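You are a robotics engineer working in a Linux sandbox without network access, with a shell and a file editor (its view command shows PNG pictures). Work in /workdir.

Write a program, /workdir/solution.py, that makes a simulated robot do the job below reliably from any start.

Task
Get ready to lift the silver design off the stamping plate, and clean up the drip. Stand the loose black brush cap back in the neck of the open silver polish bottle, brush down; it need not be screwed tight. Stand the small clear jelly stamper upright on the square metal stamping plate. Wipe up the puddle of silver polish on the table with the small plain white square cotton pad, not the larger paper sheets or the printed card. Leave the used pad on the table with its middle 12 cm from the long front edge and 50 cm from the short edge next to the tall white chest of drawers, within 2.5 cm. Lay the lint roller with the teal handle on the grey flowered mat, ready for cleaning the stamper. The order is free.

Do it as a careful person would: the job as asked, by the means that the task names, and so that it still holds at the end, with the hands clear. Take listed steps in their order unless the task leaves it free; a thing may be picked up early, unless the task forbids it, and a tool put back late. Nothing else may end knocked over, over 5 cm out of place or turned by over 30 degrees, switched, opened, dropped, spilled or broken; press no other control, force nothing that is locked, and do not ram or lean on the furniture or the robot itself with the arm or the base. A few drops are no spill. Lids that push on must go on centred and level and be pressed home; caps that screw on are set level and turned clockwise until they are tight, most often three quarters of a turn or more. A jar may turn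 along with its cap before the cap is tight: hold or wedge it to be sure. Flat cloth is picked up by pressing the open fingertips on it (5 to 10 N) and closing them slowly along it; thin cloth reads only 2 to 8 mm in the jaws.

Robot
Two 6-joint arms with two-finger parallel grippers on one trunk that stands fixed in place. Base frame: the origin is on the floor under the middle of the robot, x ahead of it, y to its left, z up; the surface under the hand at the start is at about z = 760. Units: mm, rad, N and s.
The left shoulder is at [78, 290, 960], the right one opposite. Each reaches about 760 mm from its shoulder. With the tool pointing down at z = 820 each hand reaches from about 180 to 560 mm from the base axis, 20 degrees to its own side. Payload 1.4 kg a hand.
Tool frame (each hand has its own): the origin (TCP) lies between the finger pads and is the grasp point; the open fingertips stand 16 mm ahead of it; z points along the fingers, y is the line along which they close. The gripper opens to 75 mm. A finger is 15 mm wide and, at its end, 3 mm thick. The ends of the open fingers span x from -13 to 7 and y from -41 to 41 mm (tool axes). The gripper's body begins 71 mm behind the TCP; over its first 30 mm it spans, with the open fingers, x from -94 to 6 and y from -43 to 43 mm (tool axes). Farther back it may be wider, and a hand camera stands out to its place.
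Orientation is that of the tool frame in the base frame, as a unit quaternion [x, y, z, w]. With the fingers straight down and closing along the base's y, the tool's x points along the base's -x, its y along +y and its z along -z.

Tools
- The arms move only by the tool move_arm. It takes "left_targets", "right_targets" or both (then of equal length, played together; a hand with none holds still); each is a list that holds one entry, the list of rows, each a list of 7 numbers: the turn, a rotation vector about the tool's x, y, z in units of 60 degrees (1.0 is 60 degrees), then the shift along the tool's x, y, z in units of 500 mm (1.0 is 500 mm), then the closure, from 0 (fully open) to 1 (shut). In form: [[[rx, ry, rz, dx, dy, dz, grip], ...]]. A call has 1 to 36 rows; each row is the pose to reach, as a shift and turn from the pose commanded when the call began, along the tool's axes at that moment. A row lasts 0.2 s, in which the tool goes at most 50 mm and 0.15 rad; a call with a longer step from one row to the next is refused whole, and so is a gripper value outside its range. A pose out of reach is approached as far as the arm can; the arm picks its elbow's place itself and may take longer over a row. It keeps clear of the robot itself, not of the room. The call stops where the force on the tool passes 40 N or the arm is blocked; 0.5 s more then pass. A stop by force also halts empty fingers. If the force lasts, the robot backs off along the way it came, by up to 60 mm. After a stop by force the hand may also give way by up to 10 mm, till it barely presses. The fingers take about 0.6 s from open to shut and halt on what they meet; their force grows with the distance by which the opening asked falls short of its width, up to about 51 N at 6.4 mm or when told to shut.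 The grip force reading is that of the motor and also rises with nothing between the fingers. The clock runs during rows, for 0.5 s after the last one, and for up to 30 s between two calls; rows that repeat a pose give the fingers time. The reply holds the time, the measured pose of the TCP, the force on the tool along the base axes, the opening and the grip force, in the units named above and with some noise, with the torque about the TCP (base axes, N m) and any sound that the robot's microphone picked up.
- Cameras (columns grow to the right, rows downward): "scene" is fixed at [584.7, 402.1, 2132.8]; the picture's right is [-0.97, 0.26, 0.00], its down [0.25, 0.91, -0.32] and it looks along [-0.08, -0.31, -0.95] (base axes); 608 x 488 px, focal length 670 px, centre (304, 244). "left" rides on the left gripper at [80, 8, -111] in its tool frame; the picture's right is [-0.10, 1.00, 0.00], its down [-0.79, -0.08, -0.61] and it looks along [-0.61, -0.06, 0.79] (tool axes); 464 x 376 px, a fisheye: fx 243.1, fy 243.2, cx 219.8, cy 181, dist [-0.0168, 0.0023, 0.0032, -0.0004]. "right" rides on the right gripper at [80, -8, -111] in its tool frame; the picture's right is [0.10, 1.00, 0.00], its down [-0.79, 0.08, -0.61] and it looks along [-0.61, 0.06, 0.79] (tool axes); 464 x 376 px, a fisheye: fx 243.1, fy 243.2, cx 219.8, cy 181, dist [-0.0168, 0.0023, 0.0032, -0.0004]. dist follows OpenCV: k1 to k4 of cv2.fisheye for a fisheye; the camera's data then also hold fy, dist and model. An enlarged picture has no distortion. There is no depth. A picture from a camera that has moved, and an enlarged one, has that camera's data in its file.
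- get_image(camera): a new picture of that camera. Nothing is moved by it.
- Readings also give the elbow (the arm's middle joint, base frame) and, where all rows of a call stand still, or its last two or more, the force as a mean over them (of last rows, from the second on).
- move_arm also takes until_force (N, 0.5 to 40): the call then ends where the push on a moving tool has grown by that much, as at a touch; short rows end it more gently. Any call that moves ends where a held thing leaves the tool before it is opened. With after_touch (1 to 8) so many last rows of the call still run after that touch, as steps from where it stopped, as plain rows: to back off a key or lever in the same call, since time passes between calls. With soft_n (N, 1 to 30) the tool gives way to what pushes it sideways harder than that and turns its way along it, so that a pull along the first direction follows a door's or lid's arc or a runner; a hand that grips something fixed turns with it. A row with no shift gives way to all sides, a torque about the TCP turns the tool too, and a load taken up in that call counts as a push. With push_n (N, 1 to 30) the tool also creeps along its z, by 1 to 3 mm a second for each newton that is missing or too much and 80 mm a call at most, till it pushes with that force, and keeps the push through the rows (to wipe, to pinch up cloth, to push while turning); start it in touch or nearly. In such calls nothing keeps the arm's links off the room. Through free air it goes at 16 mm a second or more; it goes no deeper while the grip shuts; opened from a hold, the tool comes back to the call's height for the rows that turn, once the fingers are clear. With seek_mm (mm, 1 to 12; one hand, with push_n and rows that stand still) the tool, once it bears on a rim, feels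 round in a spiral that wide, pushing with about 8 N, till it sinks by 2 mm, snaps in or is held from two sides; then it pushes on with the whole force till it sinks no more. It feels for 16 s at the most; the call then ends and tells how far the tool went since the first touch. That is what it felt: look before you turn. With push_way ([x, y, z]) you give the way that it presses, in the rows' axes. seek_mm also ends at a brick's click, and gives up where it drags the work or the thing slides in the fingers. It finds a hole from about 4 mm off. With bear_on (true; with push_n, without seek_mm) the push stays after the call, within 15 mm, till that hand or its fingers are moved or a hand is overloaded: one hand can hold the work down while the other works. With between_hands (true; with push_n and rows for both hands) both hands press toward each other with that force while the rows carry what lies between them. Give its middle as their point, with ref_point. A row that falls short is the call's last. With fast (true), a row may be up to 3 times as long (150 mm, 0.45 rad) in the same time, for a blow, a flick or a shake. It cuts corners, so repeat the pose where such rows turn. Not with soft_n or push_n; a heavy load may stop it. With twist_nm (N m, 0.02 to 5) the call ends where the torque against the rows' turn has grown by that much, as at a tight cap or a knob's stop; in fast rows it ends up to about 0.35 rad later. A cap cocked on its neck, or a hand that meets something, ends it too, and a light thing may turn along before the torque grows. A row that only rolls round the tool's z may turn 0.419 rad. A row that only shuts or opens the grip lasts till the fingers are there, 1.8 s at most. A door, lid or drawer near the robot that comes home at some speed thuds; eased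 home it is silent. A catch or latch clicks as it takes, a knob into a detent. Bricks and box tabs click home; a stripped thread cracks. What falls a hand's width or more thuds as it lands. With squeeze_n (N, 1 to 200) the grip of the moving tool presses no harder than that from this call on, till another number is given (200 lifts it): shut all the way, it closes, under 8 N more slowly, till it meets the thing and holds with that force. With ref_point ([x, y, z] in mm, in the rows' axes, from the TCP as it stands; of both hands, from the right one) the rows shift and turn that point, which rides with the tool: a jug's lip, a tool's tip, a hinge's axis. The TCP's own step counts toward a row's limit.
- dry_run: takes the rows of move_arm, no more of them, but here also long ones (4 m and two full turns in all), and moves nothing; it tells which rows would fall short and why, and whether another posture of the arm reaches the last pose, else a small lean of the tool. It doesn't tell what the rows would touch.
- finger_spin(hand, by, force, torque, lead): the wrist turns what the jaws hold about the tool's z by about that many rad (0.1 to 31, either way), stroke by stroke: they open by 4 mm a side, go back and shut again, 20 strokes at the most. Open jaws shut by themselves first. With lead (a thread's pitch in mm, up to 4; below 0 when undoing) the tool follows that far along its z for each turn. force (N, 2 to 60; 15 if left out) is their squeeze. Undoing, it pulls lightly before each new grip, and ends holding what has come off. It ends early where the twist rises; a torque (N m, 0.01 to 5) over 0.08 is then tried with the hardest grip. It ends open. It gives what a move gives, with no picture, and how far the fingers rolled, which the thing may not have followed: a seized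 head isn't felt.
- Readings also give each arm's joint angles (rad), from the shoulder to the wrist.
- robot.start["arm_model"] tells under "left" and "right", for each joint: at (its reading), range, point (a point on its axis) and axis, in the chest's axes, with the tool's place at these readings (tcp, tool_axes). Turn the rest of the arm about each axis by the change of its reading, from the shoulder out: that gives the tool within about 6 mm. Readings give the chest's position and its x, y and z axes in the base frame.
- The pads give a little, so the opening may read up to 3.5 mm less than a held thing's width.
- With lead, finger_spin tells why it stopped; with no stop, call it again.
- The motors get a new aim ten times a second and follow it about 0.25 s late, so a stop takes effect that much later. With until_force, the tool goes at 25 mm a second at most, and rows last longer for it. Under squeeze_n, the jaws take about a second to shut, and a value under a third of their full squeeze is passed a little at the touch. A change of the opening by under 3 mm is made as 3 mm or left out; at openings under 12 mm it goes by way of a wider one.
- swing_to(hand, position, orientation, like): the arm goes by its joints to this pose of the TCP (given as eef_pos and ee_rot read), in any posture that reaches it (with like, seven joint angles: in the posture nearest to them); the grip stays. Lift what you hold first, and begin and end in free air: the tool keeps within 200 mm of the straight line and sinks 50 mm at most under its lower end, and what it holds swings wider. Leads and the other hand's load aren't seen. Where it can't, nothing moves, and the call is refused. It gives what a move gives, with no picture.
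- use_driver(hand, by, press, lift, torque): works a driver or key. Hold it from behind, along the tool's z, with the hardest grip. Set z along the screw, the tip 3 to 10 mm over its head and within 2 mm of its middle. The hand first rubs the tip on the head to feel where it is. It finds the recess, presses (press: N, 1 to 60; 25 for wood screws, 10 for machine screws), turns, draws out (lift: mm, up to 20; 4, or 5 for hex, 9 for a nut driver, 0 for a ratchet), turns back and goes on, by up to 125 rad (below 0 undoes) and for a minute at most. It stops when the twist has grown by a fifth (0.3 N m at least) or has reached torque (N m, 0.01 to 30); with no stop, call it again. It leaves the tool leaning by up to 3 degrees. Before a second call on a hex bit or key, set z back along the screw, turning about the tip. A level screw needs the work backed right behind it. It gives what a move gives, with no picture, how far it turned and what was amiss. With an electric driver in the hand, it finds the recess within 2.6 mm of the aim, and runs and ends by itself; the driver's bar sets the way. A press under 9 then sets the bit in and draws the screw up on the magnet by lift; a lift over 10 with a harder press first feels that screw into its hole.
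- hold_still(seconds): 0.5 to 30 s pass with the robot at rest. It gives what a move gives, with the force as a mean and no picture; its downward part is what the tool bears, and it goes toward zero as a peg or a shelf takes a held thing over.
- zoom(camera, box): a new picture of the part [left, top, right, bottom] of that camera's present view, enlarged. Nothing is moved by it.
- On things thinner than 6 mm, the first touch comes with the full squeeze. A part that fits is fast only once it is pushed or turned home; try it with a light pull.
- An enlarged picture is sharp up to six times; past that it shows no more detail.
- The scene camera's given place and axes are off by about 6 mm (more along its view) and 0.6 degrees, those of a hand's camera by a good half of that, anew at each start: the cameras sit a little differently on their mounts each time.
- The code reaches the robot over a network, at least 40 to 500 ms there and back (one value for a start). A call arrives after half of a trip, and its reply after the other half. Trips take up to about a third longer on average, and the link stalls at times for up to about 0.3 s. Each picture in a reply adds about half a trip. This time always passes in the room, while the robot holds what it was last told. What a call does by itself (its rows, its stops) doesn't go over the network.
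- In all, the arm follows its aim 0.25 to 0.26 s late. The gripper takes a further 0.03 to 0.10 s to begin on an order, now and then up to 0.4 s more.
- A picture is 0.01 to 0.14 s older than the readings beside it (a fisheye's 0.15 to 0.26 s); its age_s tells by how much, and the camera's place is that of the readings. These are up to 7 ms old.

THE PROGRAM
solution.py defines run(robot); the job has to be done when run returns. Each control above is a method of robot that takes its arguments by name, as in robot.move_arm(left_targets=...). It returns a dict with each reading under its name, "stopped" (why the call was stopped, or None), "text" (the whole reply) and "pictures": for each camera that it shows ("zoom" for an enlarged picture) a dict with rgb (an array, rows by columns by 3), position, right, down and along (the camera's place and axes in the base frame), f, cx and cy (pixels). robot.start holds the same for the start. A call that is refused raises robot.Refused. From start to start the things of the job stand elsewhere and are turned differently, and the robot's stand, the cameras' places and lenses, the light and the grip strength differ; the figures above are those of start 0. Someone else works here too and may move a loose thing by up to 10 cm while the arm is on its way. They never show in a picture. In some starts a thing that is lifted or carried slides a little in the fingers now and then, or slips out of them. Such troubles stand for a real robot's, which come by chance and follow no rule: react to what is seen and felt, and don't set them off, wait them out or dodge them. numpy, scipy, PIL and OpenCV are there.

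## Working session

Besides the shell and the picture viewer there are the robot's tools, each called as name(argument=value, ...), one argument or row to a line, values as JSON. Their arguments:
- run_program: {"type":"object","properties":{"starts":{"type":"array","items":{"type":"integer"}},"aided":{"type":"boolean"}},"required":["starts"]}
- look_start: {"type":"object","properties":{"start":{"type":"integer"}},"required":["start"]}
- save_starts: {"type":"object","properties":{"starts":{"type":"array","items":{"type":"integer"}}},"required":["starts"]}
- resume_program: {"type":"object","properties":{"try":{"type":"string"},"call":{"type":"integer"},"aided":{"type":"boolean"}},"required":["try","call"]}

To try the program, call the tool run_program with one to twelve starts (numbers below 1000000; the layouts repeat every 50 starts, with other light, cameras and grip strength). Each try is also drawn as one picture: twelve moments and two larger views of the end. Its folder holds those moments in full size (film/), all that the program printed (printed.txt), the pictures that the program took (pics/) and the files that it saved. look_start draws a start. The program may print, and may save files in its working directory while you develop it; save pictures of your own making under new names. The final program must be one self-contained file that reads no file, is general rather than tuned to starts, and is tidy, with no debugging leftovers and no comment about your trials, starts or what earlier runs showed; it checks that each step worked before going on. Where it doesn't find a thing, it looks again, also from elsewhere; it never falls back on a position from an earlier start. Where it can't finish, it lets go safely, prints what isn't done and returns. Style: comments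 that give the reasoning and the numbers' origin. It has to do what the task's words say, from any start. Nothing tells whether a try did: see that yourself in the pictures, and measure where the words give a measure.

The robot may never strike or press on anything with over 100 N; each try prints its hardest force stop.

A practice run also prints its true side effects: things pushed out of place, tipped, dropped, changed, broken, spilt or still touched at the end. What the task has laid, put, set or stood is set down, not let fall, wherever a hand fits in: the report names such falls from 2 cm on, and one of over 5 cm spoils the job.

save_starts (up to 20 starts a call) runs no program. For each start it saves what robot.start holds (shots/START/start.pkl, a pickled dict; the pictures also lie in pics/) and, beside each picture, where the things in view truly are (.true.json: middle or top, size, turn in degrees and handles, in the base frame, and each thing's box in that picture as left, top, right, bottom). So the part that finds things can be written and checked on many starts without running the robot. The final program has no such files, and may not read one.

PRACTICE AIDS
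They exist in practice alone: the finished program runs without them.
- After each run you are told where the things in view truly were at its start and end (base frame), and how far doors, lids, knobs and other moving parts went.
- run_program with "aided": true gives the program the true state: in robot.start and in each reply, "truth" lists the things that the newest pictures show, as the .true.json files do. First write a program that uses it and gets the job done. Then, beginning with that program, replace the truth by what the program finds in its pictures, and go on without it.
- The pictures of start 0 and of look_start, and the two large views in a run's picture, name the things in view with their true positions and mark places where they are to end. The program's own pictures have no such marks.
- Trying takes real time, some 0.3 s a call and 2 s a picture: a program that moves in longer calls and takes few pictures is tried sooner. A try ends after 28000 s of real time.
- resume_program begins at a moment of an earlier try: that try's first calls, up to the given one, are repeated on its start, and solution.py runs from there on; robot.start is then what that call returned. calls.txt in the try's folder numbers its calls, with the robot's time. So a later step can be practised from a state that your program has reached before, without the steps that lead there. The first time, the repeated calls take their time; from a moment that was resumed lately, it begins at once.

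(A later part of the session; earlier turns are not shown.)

View /workdir/v/b.png

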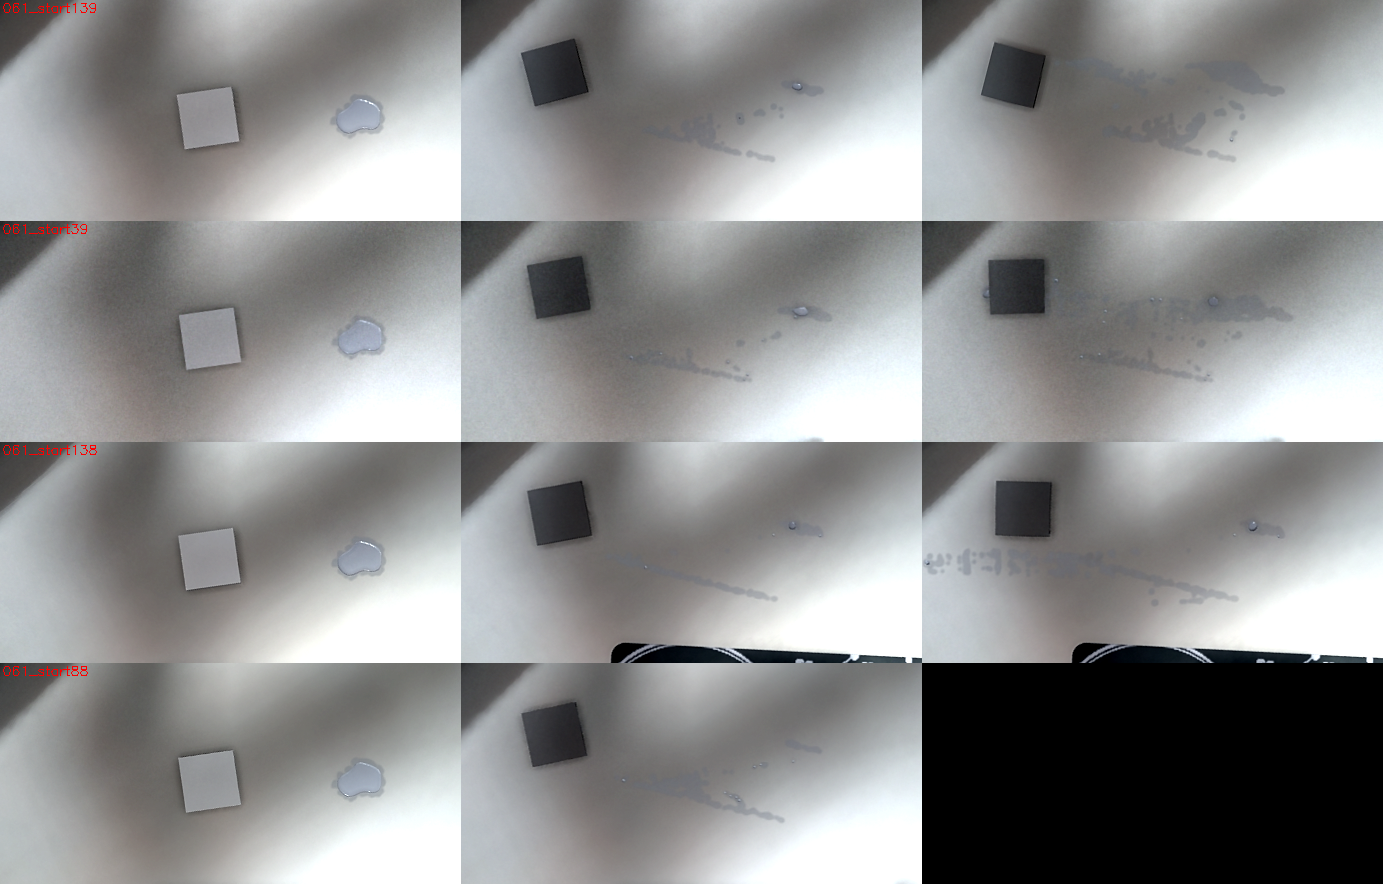

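run_program(
  starts=[38,39,138,188,189,238,239],
)

```text
start 38: the program ran to its end; ended at 920 s after 550 calls; force stops 0; side effects: lint roller was let fall 4 cm into its place; picture: runs/062_start38/film.png
truly, at the start (base frame, mm): polish brush cap middle [655.0, -110.0, 770.0], turned -13.0 degrees; silver stamping polish middle [636.0, -2.0, 785.0], turned 70.0 degrees; jelly stamper middle [706.0, 13.0, 784.0], turned -173.0 degrees; penguin stamping plate middle [672.0, -90.0, 762.0], turned 82.0 degrees; cotton pad middle [389.0, -35.0, 761.0], its own corners [[383.0, 3.0, 761.0], [350.0, -41.0, 761.0], [394.0, -74.0, 761.0], [427.0, -30.0, 761.0]], 100% lying open; table front strip top [463.0, 103.0, 760.0], turned -135.0 degrees; lint roller middle [691.0, 372.0, 783.0], turned 146.0 degrees; flowered work mat middle [670.0, -105.0, 761.0], turned -135.0 degrees; polish brush cap middle [424.0, -219.0, 798.0], turned -160.0 degrees; polish brush cap middle [389.0, -269.0, 798.0], turned -146.0 degrees; blue stamping polish middle [424.0, -219.0, 783.0], turned -160.0 degrees; polish brush cap middle [346.0, -318.0, 798.0], turned -104.0 degrees; white stamping polish middle [389.0, -269.0, 783.0], turned -146.0 degrees; polish brush cap middle [470.0, -272.0, 798.0], turned -132.0 degrees; polish brush cap middle [435.0, -322.0, 798.0], turned -118.0 degrees; gel polish bottle middle [346.0, -318.0, 783.0], turned -104.0 degrees
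truly, at the end (base frame, mm): polish brush cap middle [636.0, -5.0, 804.0], turned -64.0 degrees; silver stamping polish middle [636.0, -5.0, 785.0], turned 65.0 degrees; jelly stamper middle [672.0, -89.0, 785.0], turned 179.0 degrees; penguin stamping plate middle [673.0, -90.0, 762.0], turned 81.0 degrees; cotton pad middle [273.0, -88.0, 761.0], its own corners [[249.0, -58.0, 761.0], [243.0, -112.0, 761.0], [297.0, -118.0, 761.0], [303.0, -64.0, 761.0]], 100% lying open; table front strip top [463.0, 103.0, 760.0], turned -135.0 degrees; lint roller middle [717.0, 145.0, 783.0], turned 84.0 degrees; flowered work mat middle [671.0, -104.0, 761.0], turned -135.0 degrees; remover bottle cap middle [311.0, -679.0, 888.0], turned -147.0 degrees; mixer power key middle [344.0, -520.0, 782.0], slid to -0.0 (shut 0.0, open 2.0); mixer cup middle [375.0, -559.0, 818.0], slid to -0.0 (shut 0.0, open 3.0); remover bottle middle [311.0, -679.0, 826.0], turned -147.0 degrees; vortex mixer middle [370.0, -554.0, 785.0], turned -135.0 degrees; polish brush cap middle [346.0, -318.0, 798.0], turned -104.0 degrees; gel polish bottle middle [346.0, -318.0, 783.0], turned -104.0 degrees; polish brush cap middle [389.0, -269.0, 798.0], turned -146.0 degrees
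truly, parts that move: mixer cup slides from 0 (shut) to 3 (open) mm: -0 at the start, -0 to -0 on the way, -0 at the end; mixer power key slides from 0 (shut) to 2 (open) mm: -0 at the start, -0 to -0 on the way, -0 at the end; jelly stamper head slides from 0 (shut) to 4 (open) mm: -0 at the start, -0 to -0 on the way, -0 at the end; dispenser lid turns from 0 (shut) to 125 (open) degrees: 0 at the start, 0 to 0 on the way, 0 at the end; sticky roll turns from 0 (shut) to 360 (open) degrees: -0 at the start, -30.5 to -0 on the way, -30.5 at the end
Could not lay the lint roller on the mat this time: the left arm was stopped: stopped in row 8 (left hand): the held thing left the tool; the commanded pose is now the measured one
Could not lay the lint roller on the mat this time: the left arm was stopped: stopped in row 7 (left hand): the held thing left the tool; the commanded pose is now the measured one
Could not lay the lint roller on the mat this time: neither arm can take the lint roller to its place
Could not lay the lint roller on the mat this time: neither arm can take the lint roller to its place
Not done: lay the lint roller on the mat
calls 550 time None real 1435s goal err [  1.5 -12.8]

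start 39: the program ran to its end; ended at 1465 s after 755 calls; force stops 0; side effects: none; picture: runs/062_start39/film.png
truly, at the start (base frame, mm): polish brush cap middle [655.0, -110.0, 770.0], turned -13.0 degrees; silver stamping polish middle [643.0, -7.0, 785.0], turned 62.0 degrees; jelly stamper middle [728.0, -13.0, 784.0], turned -117.0 degrees; penguin stamping plate middle [672.0, -90.0, 762.0], turned 82.0 degrees; cotton pad middle [389.0, -35.0, 761.0], its own corners [[383.0, 3.0, 761.0], [350.0, -41.0, 761.0], [394.0, -74.0, 761.0], [427.0, -30.0, 761.0]], 100% lying open; table front strip top [463.0, 103.0, 760.0], turned -135.0 degrees; lint roller middle [573.0, 288.0, 783.0], turned -72.0 degrees; flowered work mat middle [670.0, -105.0, 761.0], turned -135.0 degrees; polish brush cap middle [424.0, -219.0, 798.0], turned -160.0 degrees; polish brush cap middle [389.0, -269.0, 798.0], turned -146.0 degrees; polish brush cap middle [347.0, -318.0, 798.0], turned -104.0 degrees; blue stamping polish middle [424.0, -219.0, 783.0], turned -160.0 degrees; white stamping polish middle [389.0, -269.0, 783.0], turned -146.0 degrees; gel polish bottle middle [347.0, -318.0, 783.0], turned -104.0 degrees; polish brush cap middle [470.0, -272.0, 798.0], turned -132.0 degrees; polish brush cap middle [435.0, -322.0, 798.0], turned -118.0 degrees
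truly, at the end (base frame, mm): polish brush cap middle [645.0, 4.0, 804.0], turned -57.0 degrees; silver stamping polish middle [645.0, 4.0, 785.0], turned 65.0 degrees; jelly stamper middle [729.0, -14.0, 784.0], turned -117.0 degrees; penguin stamping plate middle [651.0, -111.0, 762.0], turned 75.0 degrees; cotton pad middle [263.0, -74.0, 761.0], its own corners [[255.0, -36.0, 761.0], [226.0, -83.0, 761.0], [271.0, -110.0, 761.0], [300.0, -66.0, 761.0]], 100% lying open; table front strip top [463.0, 103.0, 760.0], turned -135.0 degrees; lint roller middle [684.0, -49.0, 784.0], turned -22.0 degrees; flowered work mat middle [671.0, -104.0, 761.0], turned -135.0 degrees; remover bottle cap middle [311.0, -679.0, 888.0], turned -147.0 degrees; mixer cup middle [375.0, -559.0, 818.0], slid to -0.0 (shut 0.0, open 3.0); remover bottle middle [311.0, -679.0, 826.0], turned -147.0 degrees; vortex mixer middle [370.0, -554.0, 785.0], turned -135.0 degrees; polish brush cap middle [347.0, -318.0, 798.0], turned -104.0 degrees; gel polish bottle middle [347.0, -318.0, 783.0], turned -104.0 degrees; polish brush cap middle [389.0, -269.0, 798.0], turned -146.0 degrees; polish brush cap middle [435.0, -322.0, 798.0], turned -118.0 degrees
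truly, parts that move: mixer cup slides from 0 (shut) to 3 (open) mm: -0 at the start, -0 to -0 on the way, -0 at the end; mixer power key slides from 0 (shut) to 2 (open) mm: -0 at the start, -0 to -0 on the way, -0 at the end; jelly stamper head slides from 0 (shut) to 4 (open) mm: -0 at the start, -0 to -0 on the way, -0 at the end; sticky roll turns from 0 (shut) to 360 (open) degrees: -0 at the start, -0 to 2.2 on the way, 1.8 at the end; dispenser lid turns from 0 (shut) to 125 (open) degrees: 0 at the start, 0 to 0 on the way, 0 at the end
Could not stand the brush cap in the bottle this time: the right arm was stopped: stopped in row 7 (right hand): the held thing left the tool; the commanded pose is now the measured one
Could not stand the stamper on the plate this time: the plate is not where it was
Could not stand the stamper on the plate this time: the right hand does not get to where it is sent
Could not wipe up the puddle this time: the left arm was stopped: out of reach
Could not stand the stamper on the plate this time: neither arm can take the stamper to its place
Could not stand the stamper on the plate this time: neither arm can take the stamper to its place
Not done: stand the stamper on the plate
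calls 755 time None real 1912s goal err [ -0.7 -15.9]

start 138: the program ran to its end; ended at 1001 s after 616 calls; force stops 0; side effects: none; picture: runs/062_start138/film.png
truly, at the start (base frame, mm): polish brush cap middle [655.0, -110.0, 770.0], turned -13.0 degrees; silver stamping polish middle [636.0, -2.0, 785.0], turned 70.0 degrees; jelly stamper middle [706.0, 13.0, 784.0], turned -173.0 degrees; penguin stamping plate middle [672.0, -90.0, 762.0], turned 82.0 degrees; cotton pad middle [389.0, -35.0, 761.0], its own corners [[383.0, 3.0, 761.0], [350.0, -41.0, 761.0], [394.0, -74.0, 761.0], [427.0, -30.0, 761.0]], 100% lying open; table front strip top [463.0, 103.0, 760.0], turned -135.0 degrees; lint roller middle [691.0, 373.0, 783.0], turned 146.0 degrees; flowered work mat middle [670.0, -105.0, 761.0], turned -135.0 degrees; polish brush cap middle [424.0, -219.0, 798.0], turned -160.0 degrees; polish brush cap middle [389.0, -269.0, 798.0], turned -146.0 degrees; polish brush cap middle [347.0, -318.0, 798.0], turned -104.0 degrees; blue stamping polish middle [424.0, -219.0, 783.0], turned -160.0 degrees; white stamping polish middle [389.0, -269.0, 783.0], turned -146.0 degrees; polish brush cap middle [470.0, -272.0, 798.0], turned -132.0 degrees; gel polish bottle middle [347.0, -318.0, 783.0], turned -104.0 degrees; polish brush cap middle [435.0, -322.0, 798.0], turned -118.0 degrees
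truly, at the end (base frame, mm): polish brush cap middle [635.0, -4.0, 804.0], turned -62.0 degrees; silver stamping polish middle [635.0, -4.0, 785.0], turned 68.0 degrees; jelly stamper middle [675.0, -90.0, 785.0], turned -179.0 degrees; penguin stamping plate middle [673.0, -90.0, 762.0], turned 82.0 degrees; cotton pad middle [272.0, -72.0, 761.0], its own corners [[267.0, -34.0, 761.0], [234.0, -78.0, 761.0], [277.0, -111.0, 761.0], [310.0, -68.0, 761.0]], 100% lying open; table front strip top [463.0, 103.0, 760.0], turned -135.0 degrees; lint roller middle [557.0, -121.0, 784.0], turned 68.0 degrees; flowered work mat middle [671.0, -104.0, 761.0], turned -135.0 degrees; remover bottle cap middle [311.0, -679.0, 888.0], turned -147.0 degrees; mixer cup middle [375.0, -559.0, 818.0], slid to -0.0 (shut 0.0, open 3.0); remover bottle middle [311.0, -679.0, 826.0], turned -147.0 degrees; vortex mixer middle [370.0, -554.0, 785.0], turned -135.0 degrees; polish brush cap middle [347.0, -318.0, 798.0], turned -104.0 degrees; gel polish bottle middle [347.0, -318.0, 783.0], turned -104.0 degrees; polish brush cap middle [389.0, -269.0, 798.0], turned -146.0 degrees; polish brush cap middle [435.0, -322.0, 798.0], turned -118.0 degrees
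truly, parts that move: mixer cup slides from 0 (shut) to 3 (open) mm: -0 at the start, -0 to -0 on the way, -0 at the end; mixer power key slides from 0 (shut) to 2 (open) mm: -0 at the start, -0 to -0 on the way, -0 at the end; jelly stamper head slides from 0 (shut) to 4 (open) mm: -0 at the start, -0 to -0 on the way, -0 at the end; dispenser lid turns from 0 (shut) to 125 (open) degrees: 0 at the start, 0 to 0 on the way, 0 at the end; sticky roll turns from 0 (shut) to 360 (open) degrees: -0 at the start, -3.2 to 1.6 on the way, 1.4 at the end
All steps are done.
calls 616 time None real 1538s goal err [ -0.3 -10.7]

start 188: the program ran to its end; ended at 796 s after 539 calls; force stops 0; side effects: none; picture: runs/062_start188/film.png
truly, at the start (base frame, mm): polish brush cap middle [655.0, -110.0, 770.0], turned -13.0 degrees; silver stamping polish middle [636.0, -2.0, 785.0], turned 70.0 degrees; jelly stamper middle [706.0, 13.0, 784.0], turned -173.0 degrees; penguin stamping plate middle [672.0, -90.0, 762.0], turned 82.0 degrees; cotton pad middle [389.0, -35.0, 761.0], its own corners [[383.0, 3.0, 761.0], [350.0, -41.0, 761.0], [394.0, -74.0, 761.0], [427.0, -30.0, 761.0]], 100% lying open; table front strip top [463.0, 103.0, 760.0], turned -135.0 degrees; lint roller middle [691.0, 373.0, 783.0], turned 146.0 degrees; flowered work mat middle [670.0, -105.0, 761.0], turned -135.0 degrees; polish brush cap middle [424.0, -219.0, 798.0], turned -160.0 degrees; polish brush cap middle [389.0, -269.0, 798.0], turned -146.0 degrees; polish brush cap middle [347.0, -318.0, 798.0], turned -104.0 degrees; blue stamping polish middle [424.0, -219.0, 783.0], turned -160.0 degrees; white stamping polish middle [389.0, -269.0, 783.0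], turned -146.0 degrees; polish brush cap middle [470.0, -272.0, 798.0], turned -132.0 degrees; gel polish bottle middle [347.0, -318.0, 783.0], turned -104.0 degrees; polish brush cap middle [435.0, -322.0, 798.0], turned -118.0 degrees
truly, at the end (base frame, mm): polish brush cap middle [633.0, -2.0, 804.0], turned -60.0 degrees; silver stamping polish middle [633.0, -2.0, 785.0], turned 67.0 degrees; jelly stamper middle [670.0, -91.0, 785.0], turned 157.0 degrees; penguin stamping plate middle [672.0, -90.0, 762.0], turned 81.0 degrees; cotton pad middle [280.0, -79.0, 761.0], its own corners [[273.0, -41.0, 761.0], [242.0, -86.0, 761.0], [287.0, -117.0, 761.0], [318.0, -72.0, 761.0]], 100% lying open; table front strip top [463.0, 103.0, 760.0], turned -135.0 degrees; lint roller middle [553.0, -126.0, 784.0], turned 68.0 degrees; flowered work mat middle [669.0, -104.0, 761.0], turned -135.0 degrees; remover bottle cap middle [311.0, -679.0, 888.0], turned -147.0 degrees; mixer cup middle [375.0, -559.0, 818.0], slid to -0.0 (shut 0.0, open 3.0); remover bottle middle [311.0, -679.0, 826.0], turned -147.0 degrees; vortex mixer middle [370.0, -554.0, 785.0], turned -135.0 degrees; polish brush cap middle [347.0, -318.0, 798.0], turned -104.0 degrees; gel polish bottle middle [347.0, -318.0, 783.0], turned -104.0 degrees; polish brush cap middle [389.0, -269.0, 798.0], turned -146.0 degrees; polish brush cap middle [435.0, -322.0, 798.0], turned -118.0 degrees
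truly, parts that move: mixer cup slides from 0 (shut) to 3 (open) mm: -0 at the start, -0 to -0 on the way, -0 at the end; mixer power key slides from 0 (shut) to 2 (open) mm: -0 at the start, -0 to -0 on the way, -0 at the end; dispenser lid turns from 0 (shut) to 125 (open) degrees: 0 at the start, 0 to 0 on the way, 0 at the end; jelly stamper head slides from 0 (shut) to 4 (open) mm: -0 at the start, -0 to -0 on the way, -0 at the end; sticky roll turns from 0 (shut) to 360 (open) degrees: -0 at the start, -5.3 to -0 on the way, -1.9 at the end
All steps are done.
calls 539 time None real 1399s goal err [ 2.3 -1.9]

start 189: the program ran to its end; ended at 1169 s after 713 calls; force stops 0; side effects: silver polish was pushed out of place; plate was pushed out of place; picture: runs/062_start189/film.png
truly, at the start (base frame, mm): polish brush cap middle [655.0, -110.0, 770.0], turned -13.0 degrees; silver stamping polish middle [643.0, -7.0, 785.0], turned 62.0 degrees; jelly stamper middle [728.0, -13.0, 784.0], turned -117.0 degrees; penguin stamping plate middle [672.0, -90.0, 762.0], turned 82.0 degrees; cotton pad middle [389.0, -35.0, 761.0], its own corners [[383.0, 3.0, 761.0], [350.0, -41.0, 761.0], [394.0, -74.0, 761.0], [427.0, -30.0, 761.0]], 100% lying open; table front strip top [463.0, 103.0, 760.0], turned -135.0 degrees; lint roller middle [573.0, 288.0, 783.0], turned -72.0 degrees; flowered work mat middle [670.0, -105.0, 761.0], turned -135.0 degrees; polish brush cap middle [424.0, -219.0, 798.0], turned -160.0 degrees; polish brush cap middle [389.0, -269.0, 798.0], turned -146.0 degrees; polish brush cap middle [347.0, -318.0, 798.0], turned -104.0 degrees; blue stamping polish middle [424.0, -219.0, 783.0], turned -160.0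 degrees; white stamping polish middle [389.0, -269.0, 783.0], turned -146.0 degrees; polish brush cap middle [470.0, -272.0, 798.0], turned -132.0 degrees; gel polish bottle middle [347.0, -318.0, 783.0], turned -104.0 degrees; polish brush cap middle [435.0, -322.0, 798.0], turned -118.0 degrees
truly, at the end (base frame, mm): polish brush cap middle [499.0, -257.0, 768.0], turned 140.0 degrees; silver stamping polish middle [498.0, -154.0, 785.0], turned 61.0 degrees; jelly stamper middle [643.0, -136.0, 785.0], turned -147.0 degrees; penguin stamping plate middle [647.0, -134.0, 762.0], turned 71.0 degrees; cotton pad middle [265.0, -76.0, 761.0], its own corners [[259.0, -39.0, 761.0], [228.0, -82.0, 761.0], [272.0, -114.0, 761.0], [303.0, -70.0, 761.0]], 100% lying open; table front strip top [463.0, 103.0, 760.0], turned -135.0 degrees; lint roller middle [615.0, -58.0, 784.0], turned -15.0 degrees; flowered work mat middle [670.0, -104.0, 761.0], turned -135.0 degrees; remover bottle cap middle [311.0, -679.0, 888.0], turned -147.0 degrees; remover bottle middle [311.0, -679.0, 826.0], turned -147.0 degrees; mixer cup middle [375.0, -559.0, 818.0], slid to -0.0 (shut 0.0, open 3.0); vortex mixer middle [370.0, -554.0, 785.0], turned -135.0 degrees; polish brush cap middle [347.0, -318.0, 798.0], turned -104.0 degrees; gel polish bottle middle [347.0, -318.0, 783.0], turned -104.0 degrees; polish brush cap middle [389.0, -269.0, 798.0], turned -146.0 degrees; polish brush cap middle [435.0, -322.0, 798.0], turned -118.0 degrees
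truly, parts that move: mixer cup slides from 0 (shut) to 3 (open) mm: -0 at the start, -0 to -0 on the way, -0 at the end; mixer power key slides from 0 (shut) to 2 (open) mm: -0 at the start, -0 to -0 on the way, -0 at the end; jelly stamper head slides from 0 (shut) to 4 (open) mm: -0 at the start, -0 to -0 on the way, -0 at the end; sticky roll turns from 0 (shut) to 360 (open) degrees: -0 at the start, -0 to 15.6 on the way, 15.3 at the end; dispenser lid turns from 0 (shut) to 125 (open) degrees: 0 at the start, 0 to 0 on the way, 0 at the end
Could not stand the brush cap in the bottle this time: the brush cap is not to be seen on the bottle
Could not stand the brush cap in the bottle this time: neither arm can take the brush cap to its place
Could not stand the brush cap in the bottle this time: neither arm can take the brush cap to its place
Could not stand the brush cap in the bottle this time: neither arm can take the brush cap to its place
Not done: stand the brush cap in the bottle
calls 713 time None real 1699s goal err [  1.1 -14. ]

start 238: the program ran to its end; ended at 1039 s after 599 calls; force stops 0; side effects: none; picture: runs/062_start238/film.png
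truly, at the start (base frame, mm): polish brush cap middle [655.0, -110.0, 770.0], turned -13.0 degrees; silver stamping polish middle [636.0, -2.0, 785.0], turned 70.0 degrees; jelly stamper middle [706.0, 13.0, 784.0], turned -173.0 degrees; penguin stamping plate middle [672.0, -90.0, 762.0], turned 82.0 degrees; cotton pad middle [389.0, -35.0, 761.0], its own corners [[383.0, 3.0, 761.0], [350.0, -41.0, 761.0], [394.0, -74.0, 761.0], [427.0, -30.0, 761.0]], 100% lying open; table front strip top [463.0, 103.0, 760.0], turned -135.0 degrees; lint roller middle [691.0, 373.0, 783.0], turned 146.0 degrees; flowered work mat middle [670.0, -105.0, 761.0], turned -135.0 degrees; mixer cup middle [375.0, -559.0, 818.0], slid to -0.0 (shut 0.0, open 3.0); mixer power key middle [344.0, -520.0, 782.0], slid to -0.0 (shut 0.0, open 2.0); remover bottle cap middle [311.0, -679.0, 888.0], turned -147.0 degrees; polish brush cap middle [347.0, -318.0, 798.0], turned -104.0 degrees; vortex mixer middle [370.0, -554.0, 785.0], turned -135.0 degrees; gel polish bottle middle [347.0, -318.0, 783.0], turned -104.0 degrees; remover bottle middle [311.0, -679.0, 826.0], turned -147.0 degrees; polish brush cap middle [435.0, -322.0, 798.0], turned -118.0 degrees
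truly, at the end (base frame, mm): polish brush cap middle [634.0, -3.0, 804.0], turned -62.0 degrees; silver stamping polish middle [634.0, -3.0, 785.0], turned 67.0 degrees; jelly stamper middle [670.0, -91.0, 785.0], turned 157.0 degrees; penguin stamping plate middle [672.0, -90.0, 762.0], turned 82.0 degrees; cotton pad middle [272.0, -81.0, 761.0], its own corners [[267.0, -44.0, 761.0], [234.0, -85.0, 761.0], [277.0, -118.0, 761.0], [310.0, -77.0, 761.0]], 100% lying open; table front strip top [463.0, 103.0, 760.0], turned -135.0 degrees; lint roller middle [553.0, -126.0, 784.0], turned 68.0 degrees; flowered work mat middle [670.0, -104.0, 761.0], turned -135.0 degrees; remover bottle cap middle [311.0, -679.0, 888.0], turned -147.0 degrees; mixer cup middle [375.0, -559.0, 818.0], slid to -0.0 (shut 0.0, open 3.0); remover bottle middle [311.0, -679.0, 826.0], turned -147.0 degrees; vortex mixer middle [370.0, -554.0, 785.0], turned -135.0 degrees; polish brush cap middle [347.0, -318.0, 798.0], turned -104.0 degrees; gel polish bottle middle [347.0, -318.0, 783.0], turned -104.0 degrees; polish brush cap middle [389.0, -269.0, 798.0], turned -146.0 degrees; polish brush cap middle [435.0, -322.0, 798.0], turned -118.0 degrees
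truly, parts that move: mixer cup slides from 0 (shut) to 3 (open) mm: -0 at the start, -0 to -0 on the way, -0 at the end; mixer power key slides from 0 (shut) to 2 (open) mm: -0 at the start, -0 to -0 on the way, -0 at the end; dispenser lid turns from 0 (shut) to 125 (open) degrees: 0 at the start, 0 to 0 on the way, 0 at the end; jelly stamper head slides from 0 (shut) to 4 (open) mm: -0 at the start, -0 to -0 on the way, -0 at the end; sticky roll turns from 0 (shut) to 360 (open) degrees: -0 at the start, -4.3 to -0 on the way, -2.6 at the end
Could not wipe up the puddle this time: the left arm was stopped: out of reach
All steps are done.
calls 599 time None real 1668s goal err [  0.4 -12.6]

start 239: the program ran to its end; ended at 1121 s after 674 calls; force stops 0; side effects: none; picture: runs/062_start239/film.png
truly, at the start (base frame, mm): polish brush cap middle [655.0, -110.0, 770.0], turned -13.0 degrees; silver stamping polish middle [643.0, -7.0, 785.0], turned 62.0 degrees; jelly stamper middle [728.0, -13.0, 784.0], turned -117.0 degrees; penguin stamping plate middle [672.0, -90.0, 762.0], turned 82.0 degrees; cotton pad middle [389.0, -35.0, 761.0], its own corners [[383.0, 3.0, 761.0], [350.0, -41.0, 761.0], [394.0, -74.0, 761.0], [427.0, -30.0, 761.0]], 100% lying open; table front strip top [463.0, 103.0, 760.0], turned -135.0 degrees; lint roller middle [573.0, 288.0, 783.0], turned -72.0 degrees; flowered work mat middle [670.0, -105.0, 761.0], turned -135.0 degrees; polish brush cap middle [424.0, -219.0, 798.0], turned -160.0 degrees; polish brush cap middle [389.0, -269.0, 798.0], turned -146.0 degrees; blue stamping polish middle [424.0, -219.0, 783.0], turned -160.0 degrees; polish brush cap middle [346.0, -318.0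, 798.0], turned -104.0 degrees; white stamping polish middle [389.0, -269.0, 783.0], turned -146.0 degrees; polish brush cap middle [470.0, -272.0, 798.0], turned -132.0 degrees; gel polish bottle middle [346.0, -318.0, 783.0], turned -104.0 degrees; polish brush cap middle [435.0, -322.0, 798.0], turned -118.0 degrees
truly, at the end (base frame, mm): polish brush cap middle [644.0, -6.0, 804.0], turned -58.0 degrees; silver stamping polish middle [644.0, -6.0, 785.0], turned 61.0 degrees; jelly stamper middle [672.0, -90.0, 785.0], turned -147.0 degrees; penguin stamping plate middle [672.0, -90.0, 762.0], turned 81.0 degrees; cotton pad middle [277.0, -82.0, 761.0], its own corners [[285.0, -46.0, 761.0], [240.0, -73.0, 761.0], [268.0, -119.0, 761.0], [314.0, -92.0, 761.0]], 100% lying open; table front strip top [463.0, 103.0, 760.0], turned -135.0 degrees; lint roller middle [544.0, -118.0, 784.0], turned -106.0 degrees; flowered work mat middle [670.0, -105.0, 761.0], turned -135.0 degrees; remover bottle cap middle [311.0, -679.0, 888.0], turned -147.0 degrees; remover bottle middle [311.0, -679.0, 826.0], turned -147.0 degrees; mixer cup middle [375.0, -559.0, 818.0], slid to -0.0 (shut 0.0, open 3.0); vortex mixer middle [370.0, -554.0, 785.0], turned -135.0 degrees; polish brush cap middle [346.0, -318.0, 798.0], turned -104.0 degrees; gel polish bottle middle [346.0, -318.0, 783.0], turned -104.0 degrees; polish brush cap middle [389.0, -269.0, 798.0], turned -146.0 degrees; polish brush cap middle [435.0, -322.0, 798.0], turned -118.0 degrees
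truly, parts that move: mixer cup slides from 0 (shut) to 3 (open) mm: -0 at the start, -0 to -0 on the way, -0 at the end; mixer power key slides from 0 (shut) to 2 (open) mm: -0 at the start, -0 to -0 on the way, -0 at the end; jelly stamper head slides from 0 (shut) to 4 (open) mm: -0 at the start, -0 to -0 on the way, -0 at the end; sticky roll turns from 0 (shut) to 360 (open) degrees: -0 at the start, -0 to 20.2 on the way, 20.2 at the end; dispenser lid turns from 0 (shut) to 125 (open) degrees: 0 at the start, 0 to 0 on the way, 0 at the end
Could not wipe up the puddle this time: the left arm was stopped: out of reach
All steps are done.
calls 674 time None real 1705s goal err [  1.4 -16.5]
```

```bash
cd /workdir; ls; wc -l src/*; cat opts.json; cat stub.py
```

```text
__pycache__
both.sh
capd.py
capviews.pkl
data.py
dev.py
devrun.py
e1.py
e2.py
e3.py
ed.py
edges.pkl
exp1.py
exp10.py
exp11.py
exp12.py
exp13.py
exp14.py
exp15.py
exp16.py
exp17.py
exp2.py
exp3.py
exp4.py
exp5.py
exp6.py
exp7.py
exp8.py
exp9.py
feas.py
gripviews.pkl
kin0.py
lay.py
lib.py
lint.py
loc0.py
opts.json
ov.py
pics
runs
shots
show.py
side.py
solution.py
solution_056.py
src
src_027
src_039
src_041
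src_047
src_048
src_051
src_052
src_053
src_054
src_055
src_056
src_058
start0
stub.py
t1.py
t10.py
t100.py
t101.py
t102.py
t103.py
t104.py
t105.py
t106.py
t107.py
t108.py
t109.py
t11.py
t110.py
t111.py
t12.py
t13.py
t14.py
t15.py
t16.py
t17.py
t18.py
t19.py
t2.py
t20.py
t21.py
t22.py
t23.py
t24.py
t25.py
t26.py
t27.py
t28.py
t29.py
t3.py
t30.py
t31.py
t32.py
t33.py
t34.py
t35.py
t36.py
t37.py
t38.py
t39.py
t4.py
t40.py
t41.py
t42.py
t43.py
t44.py
t45.py
t46.py
t47.py
t48.py
t49.py
t5.py
t50.py
t51.py
t52.py
t53.py
t54.py
t55.py
t56.py
t57.py
t58.py
t6.py
t60.py
t61.py
t62.py
t63.py
t64.py
t65.py
t66.py
t67.py
t68.py
t69.py
t7.py
t70.py
t71.py
t72.py
t73.py
t74.py
t75.py
t76.py
t77.py
t78.py
t79.py
t8.py
t80.py
t81.py
t82.py
t83.py
t84.py
t85.py
t86.py
t87.py
t88.py
t89.py
t9.py
t90.py
t91.py
t92.py
t93.py
t94.py
t95.py
t96.py
t97.py
t98.py
t99.py
tools.py
v
vis0.py
   323 src/a_core.py
   130 src/b_outline.py
   314 src/c_arm.py
   100 src/d_plan.py
   251 src/e_things.py
   153 src/f_survey.py
   490 src/g_errand.py
   389 src/h_job.py
  2150 total
{"tries":4}
import sys; sys.path.insert(0,'/workdir')
from devrun import run
```

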